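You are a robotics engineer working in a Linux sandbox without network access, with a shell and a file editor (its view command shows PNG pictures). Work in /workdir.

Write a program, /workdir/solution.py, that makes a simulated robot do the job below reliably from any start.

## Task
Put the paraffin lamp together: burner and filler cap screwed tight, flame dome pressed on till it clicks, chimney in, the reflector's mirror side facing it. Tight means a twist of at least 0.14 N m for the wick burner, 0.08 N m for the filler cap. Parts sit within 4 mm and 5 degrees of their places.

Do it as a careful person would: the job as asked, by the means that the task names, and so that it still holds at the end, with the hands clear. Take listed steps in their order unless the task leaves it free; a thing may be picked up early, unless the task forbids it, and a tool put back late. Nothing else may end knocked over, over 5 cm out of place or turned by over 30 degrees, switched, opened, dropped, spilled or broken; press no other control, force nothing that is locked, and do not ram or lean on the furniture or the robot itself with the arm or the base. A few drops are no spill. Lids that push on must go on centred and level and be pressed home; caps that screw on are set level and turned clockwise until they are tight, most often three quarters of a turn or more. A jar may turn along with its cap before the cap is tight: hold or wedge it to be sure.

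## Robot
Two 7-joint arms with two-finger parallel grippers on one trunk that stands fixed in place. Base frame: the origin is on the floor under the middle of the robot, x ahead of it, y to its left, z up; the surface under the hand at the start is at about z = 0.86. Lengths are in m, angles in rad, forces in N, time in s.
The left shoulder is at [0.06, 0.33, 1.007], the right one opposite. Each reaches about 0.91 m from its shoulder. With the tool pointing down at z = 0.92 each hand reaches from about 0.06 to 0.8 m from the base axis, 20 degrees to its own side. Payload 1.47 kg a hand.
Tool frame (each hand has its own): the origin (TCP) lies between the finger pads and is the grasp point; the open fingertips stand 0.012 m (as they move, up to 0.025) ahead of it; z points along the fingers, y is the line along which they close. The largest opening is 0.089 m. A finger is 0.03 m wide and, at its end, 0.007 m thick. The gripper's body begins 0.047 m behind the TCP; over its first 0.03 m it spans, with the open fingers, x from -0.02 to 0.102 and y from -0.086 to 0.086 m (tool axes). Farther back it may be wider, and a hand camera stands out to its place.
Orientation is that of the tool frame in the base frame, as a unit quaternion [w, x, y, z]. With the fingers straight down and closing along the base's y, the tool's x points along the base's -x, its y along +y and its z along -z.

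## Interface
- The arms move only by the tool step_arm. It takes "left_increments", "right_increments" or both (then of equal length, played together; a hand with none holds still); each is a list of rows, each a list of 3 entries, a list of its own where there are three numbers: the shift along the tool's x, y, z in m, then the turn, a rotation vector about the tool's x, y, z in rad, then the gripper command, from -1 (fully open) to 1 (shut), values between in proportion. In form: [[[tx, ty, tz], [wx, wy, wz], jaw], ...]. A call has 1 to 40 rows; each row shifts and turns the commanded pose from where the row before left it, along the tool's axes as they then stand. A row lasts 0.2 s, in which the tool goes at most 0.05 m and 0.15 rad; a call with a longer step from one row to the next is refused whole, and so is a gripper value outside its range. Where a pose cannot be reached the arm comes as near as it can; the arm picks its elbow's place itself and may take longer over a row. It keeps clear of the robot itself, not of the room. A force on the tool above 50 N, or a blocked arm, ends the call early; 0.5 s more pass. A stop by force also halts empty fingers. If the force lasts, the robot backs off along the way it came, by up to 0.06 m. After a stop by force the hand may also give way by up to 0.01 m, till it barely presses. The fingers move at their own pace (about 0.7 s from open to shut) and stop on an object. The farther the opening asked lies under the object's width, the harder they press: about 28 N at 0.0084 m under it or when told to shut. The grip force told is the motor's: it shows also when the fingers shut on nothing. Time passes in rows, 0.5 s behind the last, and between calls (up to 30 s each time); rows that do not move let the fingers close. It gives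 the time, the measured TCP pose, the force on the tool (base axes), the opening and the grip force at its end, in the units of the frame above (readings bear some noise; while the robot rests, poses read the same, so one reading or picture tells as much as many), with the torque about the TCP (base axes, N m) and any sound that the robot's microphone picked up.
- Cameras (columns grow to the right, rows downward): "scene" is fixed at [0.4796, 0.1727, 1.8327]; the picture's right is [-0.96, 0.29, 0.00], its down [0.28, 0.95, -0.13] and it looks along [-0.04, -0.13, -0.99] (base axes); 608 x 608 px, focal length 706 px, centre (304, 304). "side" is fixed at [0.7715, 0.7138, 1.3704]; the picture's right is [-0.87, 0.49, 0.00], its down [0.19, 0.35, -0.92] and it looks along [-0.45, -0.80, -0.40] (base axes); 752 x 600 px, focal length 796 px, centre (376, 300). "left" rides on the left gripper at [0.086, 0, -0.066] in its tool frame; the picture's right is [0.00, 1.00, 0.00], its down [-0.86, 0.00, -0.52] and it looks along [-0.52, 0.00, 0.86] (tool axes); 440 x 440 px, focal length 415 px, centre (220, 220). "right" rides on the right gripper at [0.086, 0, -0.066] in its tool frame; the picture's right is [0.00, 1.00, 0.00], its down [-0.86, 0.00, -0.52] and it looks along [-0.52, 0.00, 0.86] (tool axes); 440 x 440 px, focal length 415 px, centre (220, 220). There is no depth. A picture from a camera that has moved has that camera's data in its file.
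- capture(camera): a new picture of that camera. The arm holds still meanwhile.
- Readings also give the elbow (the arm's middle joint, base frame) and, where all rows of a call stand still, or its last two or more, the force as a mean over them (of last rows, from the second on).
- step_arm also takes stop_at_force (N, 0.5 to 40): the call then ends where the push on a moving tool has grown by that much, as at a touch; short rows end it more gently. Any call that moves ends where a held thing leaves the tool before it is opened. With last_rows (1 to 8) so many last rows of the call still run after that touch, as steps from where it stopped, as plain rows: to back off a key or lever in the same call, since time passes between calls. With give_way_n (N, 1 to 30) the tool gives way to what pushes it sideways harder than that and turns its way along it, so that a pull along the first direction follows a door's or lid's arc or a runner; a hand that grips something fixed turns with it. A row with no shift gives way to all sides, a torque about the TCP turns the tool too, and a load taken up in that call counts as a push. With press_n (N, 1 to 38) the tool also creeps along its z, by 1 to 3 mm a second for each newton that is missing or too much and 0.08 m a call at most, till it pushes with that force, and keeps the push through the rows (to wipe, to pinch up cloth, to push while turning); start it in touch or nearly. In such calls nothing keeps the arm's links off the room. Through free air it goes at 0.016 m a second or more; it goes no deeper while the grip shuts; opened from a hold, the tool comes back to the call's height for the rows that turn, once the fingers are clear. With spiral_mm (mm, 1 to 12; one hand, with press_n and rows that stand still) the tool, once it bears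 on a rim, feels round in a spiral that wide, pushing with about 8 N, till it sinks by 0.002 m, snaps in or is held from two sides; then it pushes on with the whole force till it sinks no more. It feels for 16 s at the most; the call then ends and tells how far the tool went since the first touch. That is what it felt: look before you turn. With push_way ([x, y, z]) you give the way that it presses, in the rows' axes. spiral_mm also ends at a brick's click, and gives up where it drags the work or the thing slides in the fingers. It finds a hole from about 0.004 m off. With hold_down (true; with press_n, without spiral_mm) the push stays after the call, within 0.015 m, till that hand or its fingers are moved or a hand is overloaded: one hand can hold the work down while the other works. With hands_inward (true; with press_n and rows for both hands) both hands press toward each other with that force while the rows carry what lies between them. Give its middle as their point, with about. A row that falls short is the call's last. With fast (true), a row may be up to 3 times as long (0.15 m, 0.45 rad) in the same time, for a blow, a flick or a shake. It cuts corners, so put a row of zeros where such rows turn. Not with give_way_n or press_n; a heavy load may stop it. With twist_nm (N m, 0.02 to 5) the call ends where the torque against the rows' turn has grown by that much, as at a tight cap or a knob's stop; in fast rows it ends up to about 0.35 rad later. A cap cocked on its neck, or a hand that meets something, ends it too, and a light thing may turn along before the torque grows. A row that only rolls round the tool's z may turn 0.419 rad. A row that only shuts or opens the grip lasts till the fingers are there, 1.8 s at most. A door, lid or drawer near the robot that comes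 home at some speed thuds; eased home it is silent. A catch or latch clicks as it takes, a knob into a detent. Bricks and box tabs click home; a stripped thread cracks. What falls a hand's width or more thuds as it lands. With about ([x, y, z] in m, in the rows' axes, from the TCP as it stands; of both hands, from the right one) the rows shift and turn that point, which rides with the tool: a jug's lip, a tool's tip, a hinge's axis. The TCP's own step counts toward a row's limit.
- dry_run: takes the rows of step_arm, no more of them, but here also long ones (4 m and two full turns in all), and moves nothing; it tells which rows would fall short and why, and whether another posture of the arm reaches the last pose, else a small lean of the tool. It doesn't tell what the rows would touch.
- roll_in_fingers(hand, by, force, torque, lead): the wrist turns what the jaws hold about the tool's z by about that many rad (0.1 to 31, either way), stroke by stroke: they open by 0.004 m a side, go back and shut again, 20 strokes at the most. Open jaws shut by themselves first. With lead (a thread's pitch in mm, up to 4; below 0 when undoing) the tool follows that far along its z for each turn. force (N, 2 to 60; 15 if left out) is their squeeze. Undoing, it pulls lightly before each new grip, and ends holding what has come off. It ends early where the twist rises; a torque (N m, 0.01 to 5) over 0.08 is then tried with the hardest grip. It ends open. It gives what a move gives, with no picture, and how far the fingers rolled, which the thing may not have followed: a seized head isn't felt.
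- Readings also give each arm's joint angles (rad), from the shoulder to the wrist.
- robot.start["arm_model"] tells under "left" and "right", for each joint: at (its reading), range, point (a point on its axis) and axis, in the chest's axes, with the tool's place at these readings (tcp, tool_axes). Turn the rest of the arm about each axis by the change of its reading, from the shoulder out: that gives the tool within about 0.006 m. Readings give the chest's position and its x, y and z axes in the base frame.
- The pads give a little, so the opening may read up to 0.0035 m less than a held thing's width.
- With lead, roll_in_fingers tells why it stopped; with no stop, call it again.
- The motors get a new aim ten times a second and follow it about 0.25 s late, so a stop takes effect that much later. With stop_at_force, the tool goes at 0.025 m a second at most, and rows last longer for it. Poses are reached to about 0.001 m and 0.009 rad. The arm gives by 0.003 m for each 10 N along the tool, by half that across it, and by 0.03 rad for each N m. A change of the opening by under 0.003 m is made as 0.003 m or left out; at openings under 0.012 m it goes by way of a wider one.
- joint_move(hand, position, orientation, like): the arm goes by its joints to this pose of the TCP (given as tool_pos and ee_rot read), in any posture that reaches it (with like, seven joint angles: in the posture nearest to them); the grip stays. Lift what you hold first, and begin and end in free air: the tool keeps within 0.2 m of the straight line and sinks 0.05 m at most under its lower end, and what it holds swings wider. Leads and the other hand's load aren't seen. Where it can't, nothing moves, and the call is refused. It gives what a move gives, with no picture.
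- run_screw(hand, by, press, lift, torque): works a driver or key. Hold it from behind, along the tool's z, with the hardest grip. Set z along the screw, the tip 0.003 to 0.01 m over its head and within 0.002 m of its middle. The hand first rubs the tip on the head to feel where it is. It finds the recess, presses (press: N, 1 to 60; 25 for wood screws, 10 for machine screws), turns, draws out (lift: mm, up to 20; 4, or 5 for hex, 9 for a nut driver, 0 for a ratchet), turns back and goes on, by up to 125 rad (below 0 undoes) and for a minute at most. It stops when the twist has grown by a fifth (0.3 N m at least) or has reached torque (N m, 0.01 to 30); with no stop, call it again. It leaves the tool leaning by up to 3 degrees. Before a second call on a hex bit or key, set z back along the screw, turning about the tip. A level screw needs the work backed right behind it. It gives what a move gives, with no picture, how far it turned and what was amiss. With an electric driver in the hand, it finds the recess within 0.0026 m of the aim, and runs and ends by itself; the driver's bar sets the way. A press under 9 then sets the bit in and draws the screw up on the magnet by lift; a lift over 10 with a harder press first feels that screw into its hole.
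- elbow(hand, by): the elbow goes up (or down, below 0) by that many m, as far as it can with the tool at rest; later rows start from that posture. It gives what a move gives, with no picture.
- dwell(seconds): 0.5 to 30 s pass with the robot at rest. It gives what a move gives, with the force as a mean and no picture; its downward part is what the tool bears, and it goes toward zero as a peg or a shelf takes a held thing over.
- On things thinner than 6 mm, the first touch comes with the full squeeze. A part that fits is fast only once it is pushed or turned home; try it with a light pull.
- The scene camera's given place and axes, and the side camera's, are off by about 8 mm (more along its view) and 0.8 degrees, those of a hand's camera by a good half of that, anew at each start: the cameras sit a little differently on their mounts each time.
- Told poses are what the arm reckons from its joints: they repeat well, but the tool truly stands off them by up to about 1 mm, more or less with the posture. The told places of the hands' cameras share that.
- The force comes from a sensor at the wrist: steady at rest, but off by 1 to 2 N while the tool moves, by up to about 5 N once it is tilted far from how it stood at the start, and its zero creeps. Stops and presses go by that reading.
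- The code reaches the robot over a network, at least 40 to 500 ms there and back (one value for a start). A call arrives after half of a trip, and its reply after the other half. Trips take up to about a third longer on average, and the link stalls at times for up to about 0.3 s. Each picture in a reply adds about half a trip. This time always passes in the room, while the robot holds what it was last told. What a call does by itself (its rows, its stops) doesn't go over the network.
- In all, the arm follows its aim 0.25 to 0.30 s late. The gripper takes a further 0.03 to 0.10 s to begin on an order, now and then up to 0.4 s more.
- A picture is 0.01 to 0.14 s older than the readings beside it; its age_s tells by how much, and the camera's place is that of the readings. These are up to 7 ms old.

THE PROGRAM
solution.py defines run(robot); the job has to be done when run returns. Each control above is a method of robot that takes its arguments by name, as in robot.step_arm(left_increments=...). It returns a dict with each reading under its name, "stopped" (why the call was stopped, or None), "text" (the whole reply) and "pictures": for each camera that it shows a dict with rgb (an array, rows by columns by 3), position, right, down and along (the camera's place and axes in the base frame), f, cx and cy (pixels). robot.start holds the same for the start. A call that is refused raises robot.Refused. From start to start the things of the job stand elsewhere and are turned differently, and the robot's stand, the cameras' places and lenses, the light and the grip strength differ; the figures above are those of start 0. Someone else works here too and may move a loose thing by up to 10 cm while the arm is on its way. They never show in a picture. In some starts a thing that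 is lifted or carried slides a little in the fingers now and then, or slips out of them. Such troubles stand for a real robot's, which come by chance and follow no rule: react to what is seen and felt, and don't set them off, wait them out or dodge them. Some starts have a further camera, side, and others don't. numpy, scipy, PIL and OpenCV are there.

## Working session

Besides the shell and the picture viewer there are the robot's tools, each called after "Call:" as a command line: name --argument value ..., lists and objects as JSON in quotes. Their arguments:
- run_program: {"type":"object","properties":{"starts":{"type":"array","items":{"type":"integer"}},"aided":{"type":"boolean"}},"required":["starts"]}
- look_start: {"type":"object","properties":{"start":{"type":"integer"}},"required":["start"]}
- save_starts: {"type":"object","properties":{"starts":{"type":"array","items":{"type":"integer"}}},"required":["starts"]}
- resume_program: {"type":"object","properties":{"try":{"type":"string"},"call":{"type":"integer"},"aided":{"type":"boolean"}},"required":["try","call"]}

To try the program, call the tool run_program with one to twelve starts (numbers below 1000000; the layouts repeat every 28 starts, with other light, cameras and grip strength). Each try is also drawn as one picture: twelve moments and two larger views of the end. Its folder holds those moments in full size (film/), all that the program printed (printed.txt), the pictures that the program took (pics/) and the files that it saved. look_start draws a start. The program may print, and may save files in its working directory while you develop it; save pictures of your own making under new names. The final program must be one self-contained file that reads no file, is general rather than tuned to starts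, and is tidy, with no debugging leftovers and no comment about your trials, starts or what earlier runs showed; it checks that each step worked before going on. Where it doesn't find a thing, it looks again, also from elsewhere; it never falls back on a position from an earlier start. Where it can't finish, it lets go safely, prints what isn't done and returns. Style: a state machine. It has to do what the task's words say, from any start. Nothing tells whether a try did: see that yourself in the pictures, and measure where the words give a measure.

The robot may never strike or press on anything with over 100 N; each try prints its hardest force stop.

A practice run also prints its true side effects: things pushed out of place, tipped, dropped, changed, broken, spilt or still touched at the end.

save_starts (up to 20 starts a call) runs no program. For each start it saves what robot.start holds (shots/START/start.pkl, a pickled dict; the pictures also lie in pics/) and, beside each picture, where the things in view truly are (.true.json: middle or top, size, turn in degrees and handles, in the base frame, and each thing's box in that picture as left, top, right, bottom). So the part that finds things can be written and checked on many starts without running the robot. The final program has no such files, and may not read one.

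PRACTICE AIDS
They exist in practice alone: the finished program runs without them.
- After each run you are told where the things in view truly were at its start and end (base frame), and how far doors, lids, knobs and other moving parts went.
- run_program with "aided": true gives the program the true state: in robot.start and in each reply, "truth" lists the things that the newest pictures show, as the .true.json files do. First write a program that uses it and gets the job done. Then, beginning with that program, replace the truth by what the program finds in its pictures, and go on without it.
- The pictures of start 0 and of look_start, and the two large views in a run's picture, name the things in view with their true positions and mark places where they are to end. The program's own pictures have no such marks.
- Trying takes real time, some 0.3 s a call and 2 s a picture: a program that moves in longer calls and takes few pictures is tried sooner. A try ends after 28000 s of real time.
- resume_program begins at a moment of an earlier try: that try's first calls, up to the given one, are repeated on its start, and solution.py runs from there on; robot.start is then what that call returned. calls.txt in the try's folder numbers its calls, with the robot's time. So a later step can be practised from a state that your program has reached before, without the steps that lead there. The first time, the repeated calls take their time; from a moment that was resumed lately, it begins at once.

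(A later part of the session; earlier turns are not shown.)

```bash
cd /workdir; wc -l src/*; cat build.py; cat src/00* 2>/dev/null; cat src/10_geometry.py src/15_gripper.py src/20_shapes.py
```

```text
  224 src/10_geometry.py
  117 src/15_gripper.py
  155 src/20_shapes.py
   94 src/30_bench.py
  159 src/40_vision.py
   42 src/42_colours.py
   74 src/45_search.py
  255 src/50_rig.py
  256 src/55_eyes.py
   88 src/60_planner.py
  285 src/70_job.py
 1749 total
import sys,glob,re
parts=[open(f).read().strip('\n') for f in sorted(glob.glob('/workdir/src/*.py'))]
code='\n\n\n'.join(parts)+'\n'
if len(sys.argv)>1:
    job=code[code.index('    # States'):]
    states=[n for n in re.findall(r'    def (\w+)\(self\):',job) if n not in('goal',)]
    code+=f'\n_STOP = {sys.argv[1]}\n_STATES = {states}\n'+open('/workdir/work/devwrap.py').read()
open('/workdir/solution.py','w').write(code); compile(code,'s','exec'); print(code.count('\n'),'lines')
"""Put the paraffin lamp together: burner, filler cap, flame dome, chimney, reflector.

The cameras are calibrated on the tank. Each part is found by its colour and its edges,
gripped so that it can reach its seat (by way of a spot on the table if it has to be turned
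over), measured in the fingers, lowered by touch, fastened and checked. Job is the state machine.
"""
import itertools
from collections import Counter, namedtuple

import cv2
import numpy as np
from numpy.linalg import inv, norm
from scipy import ndimage
from scipy.sparse.csgraph import dijkstra
from scipy.spatial.transform import Rotation

MM = 0.001
TABLE = 0.86
UP = np.array([0.0, 0.0, 1.0])
HANDS = ("left", "right")
OTHER = {"left": "right", "right": "left"}


class Trouble(Exception):
    """A step did not work out."""


# --------------------------------------------------------------------------
# Poses: 4 x 4 matrices, alone or stacked
# --------------------------------------------------------------------------

def shift(*offset):
    pose = np.eye(4)
    pose[:3, 3] = np.ravel(offset)
    return pose


def turn(*vector):
    pose = np.eye(4)
    pose[:3, :3] = Rotation.from_rotvec(np.ravel(vector)).as_matrix()
    return pose


def yaw(angle):
    return turn(0, 0, angle)


def pitch(angle):
    return turn(0, angle, 0)


def circle(count):
    return np.arange(count) * 2 * np.pi / count


def carry(pose, points):
    return points @ pose[..., :3, :3].swapaxes(-1, -2) + pose[..., None, :3, 3]


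def rotation_vector(pose):
    return Rotation.from_matrix(pose[..., :3, :3]).as_rotvec()


def unit(vectors):
    return vectors / (norm(vectors, axis=-1, keepdims=True) + 1e-12)


def angle_between(a, b):
    return np.arccos(np.clip(unit(a) @ unit(b), -1, 1))


def swing(a, b):
    """The smallest turn that takes direction a to direction b."""
    return turn(unit(np.cross(a, b) + [1e-9, 0, 0]) * angle_between(a, b))


def between(a, b, share):
    """The pose at this share of the straight way from a to b."""
    pose = a @ turn(share * rotation_vector(inv(a) @ b))
    pose[:3, 3] += share * (b[:3, 3] - a[:3, 3])
    return pose


def grid(radius, step, axes=np.eye(3)[:2]):
    """Offsets within a radius, in the plane of two axes."""
    line = np.arange(-(radius // step), radius // step + 1) * step
    plane = np.stack(np.meshgrid(line, line), -1).reshape(-1, 2)
    return plane[norm(plane, axis=1) <= radius + step / 2] @ axes


def spread(a, b, spacing):
    """Evenly spaced points between two points."""
    count = max(1, round(norm(b - a) / spacing))
    return a + np.outer((np.arange(count) + 0.5) / count, b - a)


# --------------------------------------------------------------------------
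# Bodies: they tell distances, surface points and the edges that a camera sees
# --------------------------------------------------------------------------

class Lathe:
    """A turned body, given by its section as (radius, height) corners in mm."""
    CELL, BORDER = 0.25 * MM, 50 * MM

    def __init__(self, section, rims=(), flanks=(), at=np.eye(4)):
        self.section = np.array(section) * MM
        self.rims, self.flanks, self.at, self.back = rims, flanks, at, inv(at)
        self.corner = np.array([0, self.section[:, 1].min() - self.BORDER])
        width, height = ((self.section.max(0) + self.BORDER - self.corner) / self.CELL).astype(int)
        inside = np.zeros((height, width), np.uint8)
        cv2.fillPoly(inside, [np.round((self.section - self.corner) / self.CELL).astype(np.int32)], 1)
        self.field = self.CELL * (cv2.distanceTransform(1 - inside, cv2.DIST_L2, 0)
                                  - cv2.distanceTransform(inside, cv2.DIST_L2, 0) + inside)

    def distance(self, points):
        local = carry(self.back, points)
        column = np.hypot(local[..., 0], local[..., 1]) / self.CELL
        row = (local[..., 2] - self.corner[1]) / self.CELL
        i = np.clip(row + 0.5, 0, self.field.shape[0] - 1).astype(int)
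        j = np.minimum(column + 0.5, self.field.shape[1] - 1).astype(int)
        return self.field[i, j] + self.CELL * np.maximum(np.hypot(row - i, column - j) - 1, 0)

    def ring(self, radius, height, spacing):
        angles = circle(max(8, int(2 * np.pi * radius / spacing)))
        cos, sin = np.cos(angles), np.sin(angles)
        return np.c_[radius * cos, radius * sin, height + 0 * cos], np.c_[-sin, cos, 0 * cos]

    def surface(self, spacing):
        sides = zip(self.section, self.section[1:])
        corners = [self.section] + [spread(a, b, spacing) for a, b in sides if norm(b - a) > spacing]
        return carry(self.at, np.vstack([self.ring(*c, spacing)[0] for c in np.vstack(corners)]))

    def edges(self, eye, spacing):
        eye = carry(self.back, eye)[0]
        found = [self.ring(*self.section[i], spacing) for i in self.rims]
        for i in self.flanks:
            (r0, z0), (r1, z1) = self.section[i:i + 2]
            cosine = (r0 + (r1 - r0) * (eye[2] - z0) / (z1 - z0)) / (np.hypot(*eye[:2]) + 1e-9)
            for side in (-1, 1) if abs(cosine) < 1 else ():
                angle = np.arctan2(eye[1], eye[0]) + side * np.arccos(cosine)
                way = np.array([np.cos(angle), np.sin(angle), 0])
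                found.append(line_edge(r0 * way + z0 * UP, r1 * way + z1 * UP, spacing))
        return join_edges(found, self.at)


class Block:
    """A box, given by its ranges along x, y and z in mm."""

    def __init__(self, x, y, z, at=np.eye(4), lines=None):
        self.ranges = np.sort([x, y, z]) * MM
        self.middle, self.half = self.ranges.mean(1), np.ptp(self.ranges, axis=1) / 2
        self.at, self.back = at, inv(at)
        corners = np.array(list(itertools.product(*self.ranges)))
        self.lines = [(a, b) for a, b in itertools.combinations(corners, 2)
                      if (a != b).sum() == 1 and (lines is None or lines(a / MM, b / MM))]

    def distance(self, points):
        beyond = np.abs(carry(self.back, points) - self.middle) - self.half
        x, y, z = np.moveaxis(beyond, -1, 0)
        outside = np.sqrt(np.maximum(x, 0) ** 2 + np.maximum(y, 0) ** 2 + np.maximum(z, 0) ** 2)
        return outside + np.minimum(np.maximum(np.maximum(x, y), z), 0)

    def surface(self, spacing):
        axes = [np.linspace(low, high, int((high - low) / spacing) + 2) for low, high in self.ranges]
        points = np.array(list(itertools.product(*axes)))
        return carry(self.at, points[(np.abs(points - self.middle) > self.half - 1e-9).any(1)])

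    def edges(self, eye, spacing):
        return join_edges([line_edge(a, b, spacing) for a, b in self.lines], self.at)


def line_edge(a, b, spacing):
    points = spread(a, b, spacing)
    return points, np.tile(unit(b - a), (len(points), 1))


def join_edges(found, pose):
    points, tangents = (np.vstack([np.zeros((0, 3))] + [edge[i] for edge in found]) for i in (0, 1))
    return carry(pose, points), tangents @ pose[:3, :3].T


class Thing:
    """Bodies that move together. Its guards count for collisions but are not looked for."""

    def __init__(self, name, bodies, guards=(), glass=False, pose=None):
        self.name, self.bodies, self.guards, self.glass, self.pose = name, list(bodies), list(guards), glass, pose
        self.held = False
        self.points = np.vstack([body.surface(12 * MM) for body in self.bodies + self.guards])
        self.middle = (self.points.min(0) + self.points.max(0)) / 2
        self.radius = norm(self.points - self.middle, axis=1).max()

    def centre(self, pose=None):
        return carry(self.pose if pose is None else pose, self.middle)[..., 0, :]

    def distance(self, points, pose=None, within=0.12, guards=True):
        """Distances to the thing; far points get that to its bounding sphere."""
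        local = carry(inv(self.pose if pose is None else pose), points)
        result = norm(local - self.middle, axis=-1) - self.radius
        near = result < within
        if near.any():
            result[near] = np.min([b.distance(local[near]) for b in self.bodies + self.guards * guards], axis=0)
        return result

    def hides(self, points, eye, pose=None, margin=-0.3 * MM):
        """Which of the points it hides from the eye."""
        if self.glass or not len(points):
            return np.zeros(len(points), bool)
        ways, lengths = unit(eye - points), norm(eye - points, axis=1)
        along = ((self.centre(pose) - points) * ways).sum(1)
        miss = norm(points + along[:, None] * ways - self.centre(pose), axis=1)
        chord = np.sqrt(np.maximum(self.radius ** 2 - miss ** 2, 0))
        first, last = np.maximum(along - chord, 0.8 * MM), np.minimum(along + chord, lengths - 0.03)
        hidden = last > first
        steps = first[hidden, None] + (last - first)[hidden, None] * np.linspace(0, 1, 40) ** 2
        rays = points[hidden, None] + steps[..., None] * ways[hidden, None]
        hidden[hidden] = (self.distance(rays, pose, guards=False) < margin).any(1)
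        return hidden

    def edges(self, pose, eye, spacing):
        """Points and tangents of the edges that the eye sees, in the thing's own frame."""
        eye = carry(inv(pose), eye)[0]
        points, tangents = join_edges([body.edges(eye, spacing) for body in self.bodies], np.eye(4))
        seen = ~self.hides(points, eye, np.eye(4))
        return points[seen], tangents[seen]
# --------------------------------------------------------------------------
# The robot's build
# --------------------------------------------------------------------------

OPENING = 0.0888


def fingertip(width):
    """How far the fingertips stand ahead of the TCP at this opening."""
    return np.sqrt(0.055 ** 2 - (width / 2 - 0.0089) ** 2) - 0.030


class Gripper(Thing):
    """The hand at one opening, in the tool frame; pads is the extra room that each point needs."""
    made = {}

    def __init__(self, width):
        fingers, links = [], []
        for side in (np.eye(4), yaw(np.pi)):
            tip = side @ shift(0, width / 2, fingertip(width))
            fingers += [Block((-15.5, 15.5), (0, 7), (-40, 0), tip), Block((-11, 11), (6, 12), (-46, -9), tip)]
            links += [Block((-8, 8), (-7, 7), (-52, 0), tip @ shift(0, 0.008, -0.040) @ turn(0.85, 0, 0))]
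        palm = [Block((-24, 24), (-48, 48), (-90, -47)), Block((-33, 33), (-42, 42), (-155, -90)),
                Block((-56, -30), (-16, 16), (-120, -80)), Block((76, 112), (-14, 14), (-99, -64)),
                Block((0, 64), (-6, 6), (-6, 6), shift(0.035, 0, -0.127) @ pitch(-0.61))]
        super().__init__("gripper", fingers + links + palm)
        groups = [(fingers, 0.012, 0.0), (links, 0.018, 0.003), (palm, 0.028, 0.005)]
        clouds = [(body.surface(spacing), pad) for bodies, spacing, pad in groups for body in bodies]
        self.points = np.vstack([points for points, _ in clouds])
        self.pads = np.concatenate([np.full(len(points), pad) for points, pad in clouds])

    @classmethod
    def at(cls, width):
        key = round(np.clip(width, 0, OPENING) / MM)
        if key not in cls.made:
            cls.made[key] = cls(key * MM)
        return cls.made[key]


class Arm:
    """The kinematics of one arm, for many postures at once; signs undo the mirroring of the left arm."""
    LOW = np.array([-2.8, -1.3, -2.8, 0.45, -2.8, -1.3, -2.75])
    HIGH = np.array([2.8, 1.8, 2.8, 2.5, 2.8, 2.35, 2.75])
    LEVERS = np.array([0.6, 0.6, 0.4, 0.5, 0.3, 0.3, 0.12])
    SEEDS = np.array([[0, 0.3, 0, 1.5, 0, 1.2, 0], [0.7, 0.5, -0.9, 1.5, 1.2, 1.0, 0],
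                      [-0.7, 0.5, 0.9, 1.5, -1.2, 1.0, 0], [0, 0.2, 0, 1.0, 0, -0.7, 0]])
    RADII = np.array([0.075, 0.075, 0.085, 0.09, 0.07, 0.06, 0.055, 0.055, 0.07, 0.055, 0.046, 0.044, 0.044])

    def __init__(self, model, chest):
        self.signs = np.where(np.arange(7) % 2, 1, np.sign(model["axis"][0][2]))
        self.zero = self.signs * model["at"]
        self.points, self.axes = np.array(model["point"]) + chest, unit(self.signs[:, None] * model["axis"])
        self.tool = shift(np.array(model["tcp"]) + chest)
        self.tool[:3, :3] = Rotation.from_matrix(np.transpose(model["tool_axes"])).as_matrix()
        self.shoulder = self.points[0]
        self.cross = np.array([[[0, -z, y], [z, 0, -x], [-y, x, 0]] for x, y, z in self.axes])

    def forward(self, joints):
        """Tool poses, and the points and axes of the joints."""
        angles = (np.atleast_2d(joints) - self.zero)[..., None, None]
        turns = np.eye(3) + np.sin(angles) * self.cross + (1 - np.cos(angles)) * (self.cross @ self.cross)
        pose = np.tile(np.eye(4), (len(angles), 1, 1))
        points, axes = np.empty((2, len(angles), 7, 3))
        for i in range(7):
            points[:, i] = pose[:, :3, :3] @ self.points[i] + pose[:, :3, 3]
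            axes[:, i] = pose[:, :3, :3] @ self.axes[i]
            pose[:, :3, :3] = pose[:, :3, :3] @ turns[:, i]
            pose[:, :3, 3] = points[:, i] - pose[:, :3, :3] @ self.points[i]
        return pose @ self.tool, points, axes

    def jacobian(self, joints):
        tools, points, axes = self.forward(joints)
        return tools, np.concatenate([np.cross(axes, tools[:, None, :3, 3] - points), 0.3 * axes], 2).swapaxes(1, 2)

    def seeds(self, goals):
        wrists = goals[:, :3, 3] - 0.2 * goals[:, :3, 2] - self.shoulder
        seeds = np.tile(self.SEEDS, (len(goals), 1, 1))
        seeds[..., 0] += np.arctan2(wrists[:, 1:2], wrists[:, :1])
        return seeds

    def solve(self, goals, seeds, steps=24):
        """Postures near the seeds that put the tool at the goals, and which of them do."""
        joints = np.array(seeds, float)
        for _ in range(steps):
            tools, jacobian = self.jacobian(joints)
            dots = tools[:, :3, :2].swapaxes(1, 2) @ goals[:, :3, :2]
            roll = np.arctan2(dots[:, 1, 0] - dots[:, 0, 1], dots[:, 0, 0] + dots[:, 1, 1])
            twist = np.cross(tools[:, :3, 2], goals[:, :3, 2]) + roll[:, None] * tools[:, :3, 2]
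            error = np.c_[goals[:, :3, 3] - tools[:, :3, 3], 0.3 * twist]
            damped = jacobian @ jacobian.swapaxes(1, 2) + 1e-4 * np.eye(6)
            joints[:, 6] += roll
            error[:, 3:] -= 0.3 * roll[:, None] * tools[:, :3, 2]
            step = (jacobian.swapaxes(1, 2) @ np.linalg.solve(damped, error[..., None]))[..., 0]
            joints += step / np.maximum(1, np.abs(step).max(1, keepdims=True) / 0.4)
            joints[:, :6] = np.clip(joints[:, :6], self.LOW[:6], self.HIGH[:6])
        joints[:, 6] = (joints[:, 6] + np.pi) % (2 * np.pi) - np.pi
        reached = np.abs(self.forward(joints)[0] - goals).max((1, 2)) < 1e-3
        return joints, reached & (np.abs(joints[:, 6]) < self.HIGH[6])

    def strain(self, joints):
        """How awkward postures are: near a joint's stop, twisted, or close to losing a direction."""
        near_stops = np.exp((self.LOW - joints) / 0.25) + np.exp((joints - self.HIGH) / 0.25)
        agility = np.linalg.svd(self.jacobian(joints)[1], compute_uv=False)[:, -1]
        return 0.6 * near_stops.sum(1) + 0.06 * (joints[:, [2, 4]] ** 2).sum(1) + (0.03 / agility) ** 2

    def balls(self, joints):
        """Centres of the balls that cover the arm from its shoulder to the gripper."""
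        tools, points, axes = self.forward(joints)
        shoulder, upper, elbow, wrist, flange = (points[:, i] for i in (1, 2, 3, 4, 6))
        forearm = [wrist - along * axes[:, 4] for along in (0.27, 0.2, 0.135, 0.07, 0.0)]
        hand = [tools[:, :3, 3] - back * tools[:, :3, 2] for back in (0.255, 0.215, 0.175)]
        bend = (wrist + hand[0]) / 2
        return np.stack([(2 * shoulder + upper) / 3, (shoulder + 2 * upper) / 3, upper, elbow, *forearm, bend, *hand], 1)

    def length(self, change):
        """About how far a change of the joints sweeps the hand."""
        return norm(change * self.LEVERS, axis=-1)
# --------------------------------------------------------------------------
# The lamp: shapes in mm, each part's frame at its foot with z up its axis
# --------------------------------------------------------------------------

BOARD_TOP = TABLE + 12 * MM
TANK_TOP = 54.7 * MM
STAND = shift(0.081, 0.155, 0)
FILLER = shift(0, -0.058, 0)
SOCKET = shift(0.062, 0, 0)
PITCH = 2 * MM
PICK_GAP, DROP_GAP = 14 * MM, 7 * MM

Grasp = namedtuple("Grasp", "pose width cost")
Thread = namedtuple("Thread", "travel tip needed aim")


class Part(Thing):
    """A loose part of the lamp.

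    size: its width as a patch of colour; tilts: the ways it can rest, as (degrees, directions to try);
    steady: the tilts in which it may be set down; seat: its final pose on its host.
    """

    def __init__(self, name, bodies, *, colour, size, tilts, steady, grasps, host, seat, thread=None,
                 clicks=False, spins=circle(24), **more):
        super().__init__(name, bodies, **more)
        self.colour, self.size, self.host, self.seat = colour, size, host, seat
        self.thread, self.clicks, self.spins, self.is_round = thread, clicks, spins, len(spins) > 1
        self.grasps = [grasp for grasp in grasps if self.admits(grasp)]
        self.rests = [self.resting(yaw(way) @ pitch(np.radians(tilt))) for tilt, ways in tilts for way in circle(ways)]
        self.steady = [self.resting(yaw(way) @ pitch(np.radians(tilt))) for tilt in steady for way in circle(8 if tilt else 1)]
        self.mounted = self.fastened = self.done = False

    def place(self):
        """Where it belongs as the lamp stands now; an unfastened thread keeps it higher."""
        loose = self.thread.travel if self.thread and not self.fastened else 0
        return shift(0, 0, loose) @ self.host.pose @ self.seat

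    def resting(self, attitude):
        """The pose in this attitude with the middle over the origin and the lowest point level with it."""
        lowest = min(carry(attitude, body.surface(4 * MM))[:, 2].min() for body in self.bodies)
        return shift(*-self.centre(attitude)[:2], -lowest) @ attitude

    def admits(self, grasp):
        """Whether the hand can come to this grasp without brushing the part."""
        stages = [(grasp.width, 0.0, -1 * MM)] + [(grasp.width + DROP_GAP, back, 1 * MM) for back in (0, 0.02, 0.04)]
        for width, back, margin in stages:
            gripper = Gripper.at(width)
            points = carry(grasp.pose @ shift(0, 0, -back), gripper.points)
            if (self.distance(points, np.eye(4), guards=False) - gripper.pads).min() < margin:
                return False
        return True

    def respun(self, pose):
        """The same pose of a round part, spun about its axis so that its y is level."""
        if not self.is_round or abs(pose[2, 2]) > 0.998:
            return pose
        return pose @ yaw(np.arctan2(pose[2, 1], pose[2, 0]))

    def misfit(self, pose, goal):
        """How far a pose is from a goal: sideways, in height, and in angle."""
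        offset = pose[:3, 3] - goal[:3, 3]
        angle = angle_between(pose[:3, 2], goal[:3, 2]) if self.is_round else norm(rotation_vector(inv(goal) @ pose))
        return norm(offset[:2]), offset[2], angle


def band_grasps(low, high, radius, floor, top, belly, cost=0.0):
    """Grasps across a round band (all in mm), with the tool leaning any way against the axis.

    The fingertips stay above floor, or, coming from the foot, below top; in some of the grasps
    they also stay short of belly, where the table is when the part lies on its side.
    """
    line = np.outer(np.linspace(low, high, 9), UP) * MM
    tips = grid(0.035, MM, np.eye(3)[::2]) + line[4]
    grasps = {}
    for lean in np.radians(np.arange(-150, 151, 15)):
        axes = pitch(np.pi - lean)
        across, _, along = np.moveaxis((line - tips[:, None]) @ axes[:3, :3], -1, 0)
        inset = np.minimum(0.015 - np.abs(across), np.minimum(-along, 0.036 + along))
        hold = np.clip(inset / 0.008, 0, 1).mean(1) - 3 * np.hypot(across[:, 4], along[:, 4] + 0.012)
        corners = (tips[:, None] + np.outer([-0.0155, 0.0155], axes[:3, 0])) / MM
        for spare, reach in itertools.product((0, 4), (np.inf, belly - 2.5)):
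            if abs(lean) < 1.6:
                allowed = corners[..., 2].min(1) >= floor + spare
            else:
                allowed = corners[..., 2].max(1) <= top - 2.5 - spare
            allowed &= (np.sign(lean) * corners[..., 0]).max(1) <= reach
            best = np.where(allowed, hold, -1).argmax()
            if allowed[best] and inset[best].max() > 3 * MM:
                pose = shift(tips[best]) @ axes @ shift(0, 0, -fingertip(2 * radius * MM))
                grasps[lean, best] = Grasp(pose, 2 * radius * MM, cost + 1.5 * (1 - hold[best]))
    return list(grasps.values())


def rim_grasps(centre, radius, thickness):
    """Grasps on the faces of an upright disc, from its top and its sides."""
    grasps = []
    for place, skew, flip in itertools.product(np.radians(np.arange(-90, 91, 30)), (-0.5, 0, 0.5), (0, np.pi)):
        pinch = centre @ turn(place, 0, 0) @ shift(0, 0, radius - 0.016)
        tool = pinch @ turn(np.pi + skew, 0, 0) @ yaw(np.pi / 2 + flip) @ shift(0, 0, 0.008 - fingertip(thickness))
        grasps.append(Grasp(tool, thickness, 0.2 * abs(place) + 0.3 * abs(skew)))
    return grasps


def make_board():
    plate = Block((-120, 120), (-220, 220), (-12, 0), lines=lambda a, b: min(a[2], b[2]) > -1)
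    return Thing("board", [plate, Block((-14.3, 14.3), (-22.4, 22.4), (0, 28), STAND)])


def make_tank():
    return Thing("tank", [
        Lathe([(0, 0), (79.7, 0), (79.7, 46.3), (71.6, 54.7), (0, 54.7)], (1, 2, 3), (1,)),
        Lathe([(0, 54), (16.5, 54), (16.5, 66.7), (14.4, 68.5), (0, 68.5)], (3,), (1,)),
        Lathe([(0, 54), (9.3, 54), (9.3, 66.7), (6.9, 68.5), (0, 68.5)], (3,), (1,), FILLER),
        Block((-5.3, 5.3), (-13.3, 13.3), (54.7, 80.7), SOCKET)])


def make_parts(tank):
    """The parts in the order in which they go on."""
    on_tank, on_burner = shift(0, 0, TANK_TOP), shift(0, 0, 31 * MM)
    burner = Part(
        "wick burner",
        [Lathe([(0, 14), (18.4, 14), (18.4, 0), (21.1, 0), (21.1, 21), (28.8, 27.3), (28.8, 43), (26.5, 43),
                (26.5, 31), (13.5, 31), (13.5, 38), (5.9, 38), (5.9, 49), (3.8, 49), (3.8, 53), (0, 53)],
               (2, 3, 5, 6, 7, 9, 10, 14), (3, 4, 5, 11))],
        guards=[Lathe([(20, 9), (34.5, 9), (34.5, 23.3), (20, 23.3)])], colour="brass", size=0.05,
        tilts=[(0, 1), (22, 8), (75, 16), (158, 8)], steady=[0], grasps=band_grasps(27.3, 43, 28.8, 25.5, 50, 28.8),
        host=tank, seat=on_tank, thread=Thread(6.7 * MM, 30 * MM, 0.14, 0.28))
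    cap = Part(
        "filler cap", [Lathe([(0, 14), (10.8, 14), (10.8, 0), (13.3, 0), (13.3, 17.7), (0, 18)], (2, 3, 4), (3,))],
        colour="brass", size=0.025, tilts=[(0, 1), (31, 8), (90, 12), (149, 8), (180, 1)], steady=[0, 90],
        grasps=band_grasps(0, 18, 13.3, 2.5, 18, 13.3),
        host=tank, seat=FILLER @ on_tank, thread=Thread(5.6 * MM, 7 * MM, 0.08, 0.16))
    dome = Part(
        "flame dome",
        [Lathe([(14.8, 0), (16.5, 0), (16.5, 21), (14.4, 26.8), (7, 30), (7, 28), (13, 25), (14.8, 20)],
               (0, 1, 3, 4), (1, 2))],
        colour="pale", size=0.03, tilts=[(0, 1), (26, 8), (90, 16), (154, 8), (180, 1)], steady=[0, 90],
        grasps=band_grasps(0, 22, 16.5, 13.5, 30, 16.5) + band_grasps(0, 22, 16.5, 2.5, 30, 16.5),
        host=burner, seat=on_burner, clicks=True)
    chimney = Part(
        "chimney",
        [Lathe([(22, 0), (24.9, 0), (24.9, 18.5), (29.2, 40), (29.5, 55), (18.9, 100.5), (18.4, 165),
                (15.4, 165), (15.9, 100), (26.5, 55), (26.2, 40), (22, 18.5)], (1, 6, 7), (1, 2, 3, 4, 5))],
        glass=True, colour="pale", size=0.05, tilts=[(0, 1), (96, 36)], steady=[0, 96],
        grasps=(band_grasps(104, 132, 18.8, 101, 175, 21) + band_grasps(132, 162, 18.5, 101, 175, 18.5, 0.3)
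                + band_grasps(40, 56, 29.4, 22, 175, 29.4, 0.2)),
        host=burner, seat=on_burner)
    reflector = Part(
        "reflector",
        [Block((-1.5, 1.5), (-9.3, 9.3), (0, 110)),
         Lathe([(0, 7), (52, 7), (52, 11.3), (49.1, 11.3), (0, 11.3)], (1, 2, 3), at=shift(0, 0, 0.105) @ pitch(-np.pi / 2))],
        colour="red", size=0.09, tilts=[(84, 24), (-90, 24)], steady=[], spins=[0.0],
        grasps=rim_grasps(shift(-0.009, 0, 0.105), 0.052, 4.3 * MM), host=tank, seat=SOCKET @ on_tank)
    return [burner, cap, dome, chimney, reflector]
```

```bash
cd /workdir; cat src/30_bench.py src/40_vision.py src/42_colours.py
```

```text
# --------------------------------------------------------------------------
# What stands on the table
# --------------------------------------------------------------------------

class Clutter:
    """Things that are not the lamp's: columns on the table, which pictures of bare ground carve down."""
    CELL = 0.01
    CORNER = np.array([0.15, -0.8, TABLE + 0.005])

    def __init__(self):
        self.cells = self.CORNER + self.CELL * np.moveaxis(np.mgrid[:100, :160, :25], 0, -1)
        self.empty = np.zeros(self.cells.shape[:3], bool)
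        self.edge = self.field = None

    def carve(self, view, bare):
        pixels = view.project(self.cells.reshape(len(self.cells), -1, 3))
        self.empty |= (view.shows(pixels) & (sample(bare.astype(np.float32), pixels) > 0.9)).reshape(self.empty.shape)

    def rebuild(self, known, trust=1.0):
        """Works out the distances anew; with less trust the columns count as lower."""
        ground = self.cells[:, :, 0]
        if self.edge is None:
            rows = self.empty[:, 55:105, 0]
            self.edge = self.CORNER[0] + self.CELL * np.median(rows.argmax(0))
        heights = np.cumprod(~self.empty, axis=2).sum(2) * (ground[..., 0] > self.edge + 0.02)
        for thing in known:
            heights[thing.distance(ground + 0.007 * UP) < 0.02] = 0
        heights = ndimage.grey_opening(heights, 2)
        solid = np.arange(45) < trust * heights[..., None]
        self.field = self.CELL * (ndimage.distance_transform_edt(~solid) - 1.2) - 0.01 * solid

    def distance(self, points):
        if self.field is None:
            return np.maximum(points[..., 2] - TABLE - 0.19, 0.3 - points[..., 0])
        exact = (points - self.CORNER) / self.CELL
        index = np.clip(exact + 0.5, 0, np.array(self.field.shape) - 1).astype(int)
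        return self.field[index[..., 0], index[..., 1], index[..., 2]] + np.maximum(-exact[..., 0], 0) * self.CELL


class Bench:
    def __init__(self):
        self.board, self.tank = make_board(), make_tank()
        self.parts, self.clutter = make_parts(self.tank), Clutter()

    def things(self, skip=()):
        """The things whose places are known."""
        return [t for t in (self.board, self.tank, *self.parts) if t.pose is not None and t not in skip]

    def move_tank(self, pose):
        self.tank.pose = pose
        for part in self.parts:
            if part.mounted:
                part.pose = part.place()

    def stands(self, part):
        """The pose of the reflector in its stand on the board; the other parts have none."""
        return [] if part.is_round else [self.board.pose @ STAND]

    def distance(self, points, skip=(), within=0.05):
        result = np.minimum(points[..., 2] - TABLE, self.clutter.distance(points))
        for thing in nearby([t for t in self.things(skip) if not t.held], points, within):
            result = np.minimum(result, thing.distance(points, within=within))
        return result

    def support(self, places, overhang=0.0):
        """The height of the top that carries something at these places."""
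        flat = places * [1, 1, 0]
        on_board = self.board.distance(flat + (BOARD_TOP - 0.006) * UP) < overhang - 0.005
        on_tank = norm((flat - self.tank.pose[:3, 3])[..., :2], axis=-1) < 0.075
        return np.where(on_tank, BOARD_TOP + TANK_TOP, np.where(on_board, BOARD_TOP, TABLE))

    def free_spots(self, part):
        """Level places with room for the part to be set down, the roomiest first and well apart."""
        places = grid(0.4, 0.02) + [0.42, 0, 0]
        places = places[(places[:, 0] > self.clutter.edge + 0.05 + part.radius) & (places[:, 0] < 0.62)]
        around = places[:, None] + grid(part.radius + 0.02, 0.01)
        heights = self.support(around, 0.005)
        places[:, 2] = heights[:, 0]
        places = places[(np.ptp(heights, axis=1) == 0) & (heights[:, 0] <= BOARD_TOP)]
        room = np.min([self.clutter.distance(places + 0.03 * UP)]
                      + [thing.distance(places + 0.03 * UP) for thing in self.things([part, self.board])], axis=0)
        merit = np.minimum(room, 0.13) - 0.1 * norm((places - self.tank.pose[:3, 3] + [0.1, 0, 0])[:, :2], axis=1)
        spots = []
        for i in np.argsort(-merit):
            if room[i] > part.radius + 0.02 and all(norm(places[i] - spot) > 0.11 for spot in spots):
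                spots.append(places[i])
        return spots[:5]


def nearby(things, points, within):
    """The things that may lie within a distance of any of the points."""
    flat = points.reshape(-1, 3)
    low, high = flat.min(0), flat.max(0)
    return [t for t in things if norm(t.centre() - np.clip(t.centre(), low, high)) < t.radius + within]
# --------------------------------------------------------------------------
# Vision: fitting the edges of known shapes to pictures
# --------------------------------------------------------------------------

class Estimate:
    """A pose that a fit may change: shifts and turns in the pivot's frame, each with its spread."""

    def __init__(self, sigma, base=np.eye(4), pivot=np.eye(4)):
        self.sigma, self.base, self.pivot = np.array(sigma, float), base, pivot
        self.change = np.zeros(6)

    @property
    def frame(self):
        return self.pivot @ shift(self.change[:3])

    @property
    def pose(self):
        return self.frame @ turn(self.change[3:]) @ inv(self.pivot) @ self.base


def sample(image, pixels):
    pixels = pixels.astype(np.float32)
    return cv2.remap(image, pixels[..., 0], pixels[..., 1], cv2.INTER_LINEAR, borderMode=cv2.BORDER_REPLICATE)


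class View:
    """A picture, its camera, and the robot's parts that stood in its way."""
    OPPONENT = np.array([[0.33, 0.8, 0.4], [0.33, -0.8, 0.4], [0.33, 0.0, -0.8]], np.float32)
    SLACK = [0.7 * MM] * 3 + [0.001] * 3

    def __init__(self, picture, mount, hands=(), balls=np.zeros((0, 4))):
        self.rgb, self.mount, self.hands, self.balls = picture["rgb"], mount, hands, balls
        left, _, right = np.linalg.svd(np.column_stack([picture[key] for key in ("right", "down", "along")]))
        self.told = shift(picture["position"])
        self.told[:3, :3] = left @ right
        self.slack = Estimate(self.SLACK, pivot=shift(picture["position"]))
        self.focal, self.middle = picture["f"], np.array([picture["cx"], picture["cy"]]) - 0.5
        self.tones = cv2.GaussianBlur(self.rgb.astype(np.float32) @ self.OPPONENT, (0, 0), 0.7)
        self.grains, self.masks = {}, None
        self.update()

    def update(self):
        self.pose = self.slack.pose @ self.told @ self.mount.pose
        self.eye = self.pose[:3, 3]

    def project(self, points):
        local = (points - self.eye) @ self.pose[:3, :3]
        return self.middle + self.focal * local[..., :2] / np.maximum(local[..., 2:], 1e-3)

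    def shows(self, pixels, border=3):
        return ((pixels > border) & (pixels < np.array(self.rgb.shape[1::-1]) - 1 - border)).all(-1)

    def pixel_size(self, point):
        return norm(point - self.eye) / self.focal

    def ground(self, pixels, height):
        """Where the pixels' rays meet a level plane."""
        pixels = np.atleast_2d(pixels)
        rays = np.c_[(pixels - self.middle) / self.focal, np.ones(len(pixels))] @ self.pose[:3, :3].T
        return self.eye + rays * (height - self.eye[2]) / rays[:, 2:]

    def hidden(self, points, others=()):
        hidden = behind_balls(points, self.eye, self.balls)
        for hand, pose in self.hands:
            hidden |= hand.hides(points, self.eye, pose, margin=1 * MM)
        for thing in others:
            hidden |= thing.hides(points, self.eye)
        return hidden

    def grain(self, blur):
        """At each pixel, how clear an edge is and which way it runs (as a doubled angle)."""
        if blur not in self.grains:
            tones = cv2.GaussianBlur(self.tones, (0, 0), blur / 3)
            dy, dx = np.gradient(tones * (1 + blur) ** 0.5, axis=(0, 1))
            tensor = np.dstack([(dx * dx - dy * dy).sum(2), 2 * (dx * dy).sum(2), (dx * dx + dy * dy).sum(2)])
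            tensor = cv2.GaussianBlur(tensor, (0, 0), blur * 0.6)
            self.grains[blur] = np.pad(tensor[1:-1, 1:-1, :2] / (tensor[1:-1, 1:-1, 2:] + 60), ((1, 1), (1, 1), (0, 0)))
        return self.grains[blur]

    def normals(self, points, tangents):
        along = unit(self.project(points + 1e-4 * tangents) - self.project(points))
        return along[:, ::-1] * [1, -1]

    def match(self, points, tangents, reach):
        """The picture's edge nearest to each model point: its pixel, normal and weight."""
        pixels, normals = self.project(points), self.normals(points, tangents)
        steps = np.arange(-reach - 1, reach + 1.01, 0.5)
        lines = pixels[:, None] + steps[:, None] * normals[:, None]
        tones = sum(sample(self.tones, lines + side * normals[:, None, ::-1] * [1, -1]) for side in (-1.2, 0, 1.2)) / 3
        slope, steps = norm(tones[:, 2:] - tones[:, :-2], axis=2), steps[2:-2]
        peaks = (slope[:, 1:-1] >= slope[:, 2:]) & (slope[:, 1:-1] > slope[:, :-2])
        merit = peaks * np.sqrt(slope[:, 1:-1]) * np.exp(-0.5 * (steps / (0.6 * reach)) ** 2)
        best = merit.argmax(1)
        before, peak, after = (slope[np.arange(len(best)), best + k] for k in range(3))
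        offset = steps[best] + np.clip(0.25 * (before - after) / np.minimum(before - 2 * peak + after, -1e-6), -1, 1)
        weight = (merit.max(1) > 0) * peak ** 2 / (peak ** 2 + 25) * self.shows(pixels)
        return pixels + offset[:, None] * normals, normals, weight


def behind_balls(points, eye, balls):
    ways, offsets = unit(eye - points), balls[:, :3] - points[:, None]
    along = np.clip((offsets * ways[:, None]).sum(2), 0, norm(eye - points, axis=1)[:, None])
    return (norm(offsets - along[..., None] * ways[:, None], axis=2) < balls[:, 3]).any(1)


def visible_edges(thing, pose, view, others=()):
    """The thing's edges that this view shows, in the thing's own frame."""
    points, tangents = thing.edges(pose, view.eye, 3 * view.pixel_size(thing.centre(pose)))
    placed = carry(pose, points)
    seen = view.shows(view.project(placed))
    seen[seen] = ~view.hidden(placed[seen], [other for other in others if other is not thing])
    return points[seen], tangents[seen]


def leverage(frame, points, gradients):
    """How residuals with these gradients change when the points shift and turn in the frame."""
    local = gradients @ frame[:3, :3]
    return np.c_[local, np.cross(carry(inv(frame), points), local)]


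def fit(subjects, views, others=(), reaches=(6, 4, 3, 2), cameras=()):
    """Moves the estimates of {thing: Estimate} until the things' edges lie on the pictures' edges.

    Cameras names what else may move: the "slack" of each view, the "mount" of each camera.
    """
    unknowns = list(dict.fromkeys([*subjects.values(), *(getattr(v, c) for c in cameras for v in views)]))
    columns = {unknown: slice(6 * i, 6 * i + 6) for i, unknown in enumerate(unknowns)}
    sigma = np.concatenate([unknown.sigma for unknown in unknowns])
    for reach in reaches:
        edges = {(thing, view): visible_edges(thing, estimate.pose, view, others)
                 for thing, estimate in subjects.items() for view in views}
        for _ in range(3):
            matrix = np.eye(len(sigma))
            vector = np.concatenate([unknown.change for unknown in unknowns]) / np.maximum(sigma, 1e-9)
            for (thing, view), (points, tangents) in edges.items():
                if len(points) < 3:
                    continue
                estimate = subjects[thing]
                pose = estimate.pose
                points, tangents = carry(pose, points), tangents @ pose[:3, :3].T
                targets, normals, weights = view.match(points, tangents, reach)
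                pixels, depth = view.project(points), (points - view.eye) @ view.pose[:3, 2]
                residuals = ((pixels - targets) * normals).sum(1)
                gradients = np.c_[view.focal * normals, ((view.middle - pixels) * normals).sum(1)]
                gradients = gradients @ view.pose[:3, :3].T / depth[:, None]
                jacobian = np.zeros((len(points), len(sigma)))
                jacobian[:, columns[estimate]] = leverage(estimate.frame, points, gradients)
                for unknown, frame in ((view.slack, view.slack.frame), (view.mount, view.pose)):
                    if unknown in columns:
                        jacobian[:, columns[unknown]] = -leverage(frame, points, gradients)
                jacobian *= sigma
                weighted = jacobian.T * weights / (1 + (3 * residuals / reach) ** 2)
                matrix += weighted @ jacobian
                vector += weighted @ residuals
            step = -sigma * np.linalg.solve(matrix, vector)
            for unknown in unknowns:
                unknown.change += step[columns[unknown]]
            for view in views:
                view.update()
def tints(view):
    """For each pixel: how warm, how green and how bright it is, as logarithms."""
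    red, green, blue = np.moveaxis(cv2.GaussianBlur(view.rgb.astype(np.float32), (0, 0), 0.8) + 6, -1, 0)
    return np.dstack([np.log(red / blue), np.log(green / np.sqrt(red * blue)), np.log(green)])


def red_pixels(view):
    red, green, blue = np.moveaxis(view.rgb.astype(np.float32), -1, 0)
    return (red - green > 0.2 * (red + green + blue)) & (green - blue < 0.25 * (red - green))


class Palette:
    """One camera's colours of the board and the table, by which its pixels are sorted."""

    def __init__(self, views, bench):
        places = grid(0.28, 0.01) + bench.board.pose[:3, 3]
        places[:, 2] = bench.support(places)
        seen = {TABLE: [], BOARD_TOP: []}
        for view in views:
            pixels = view.project(places)
            clear = view.shows(pixels) & ~view.hidden(places + 2 * MM * UP, [bench.tank])
            colours = sample(tints(view), pixels[None])[0]
            for height in seen:
                seen[height].append(colours[clear & (places[:, 2] == height)])
        self.board = np.median(np.vstack(seen[BOARD_TOP]), axis=0)
        self.table = np.median(np.vstack(seen[TABLE]), axis=0) - self.board

    def sort(self, view, board):
        """Masks of bare ground and of the parts' colours."""
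        warm, green, bright = np.moveaxis(tints(view) - self.board.astype(np.float32), -1, 0)
        rough = np.hypot(*np.gradient(cv2.GaussianBlur(bright, (0, 0), 0.7)))
        pixels = np.indices(warm.shape)[::-1].reshape(2, -1).T
        on_board = (board.distance(view.ground(pixels, BOARD_TOP)) < 2 * MM).reshape(warm.shape)
        table = ((np.abs(warm - self.table[0]) < 0.2) & (np.abs(green - self.table[1]) < 0.035)
                 & (bright > self.table[2] - 0.9) & (rough < 0.06))
        slab = on_board & (np.abs(warm) < 0.1) & (np.abs(green) < 0.025) & (rough < 0.035)
        bare = (table & ~on_board) | slab
        patches, _ = ndimage.label(ndimage.binary_opening(bare, iterations=2))
        wide = np.bincount(patches.ravel()) * view.pixel_size(board.pose[:3, 3]) ** 2 > 0.07 ** 2
        return {"bare": (patches > 0) & wide[patches], "red": red_pixels(view),
                "brass": ~bare & (green > 0.045) & (green < 0.25) & (warm > 0.55),
                "pale": ~bare & (np.abs(warm - 0.05) < 0.25) & (np.abs(green + 0.02) < 0.07)}
```

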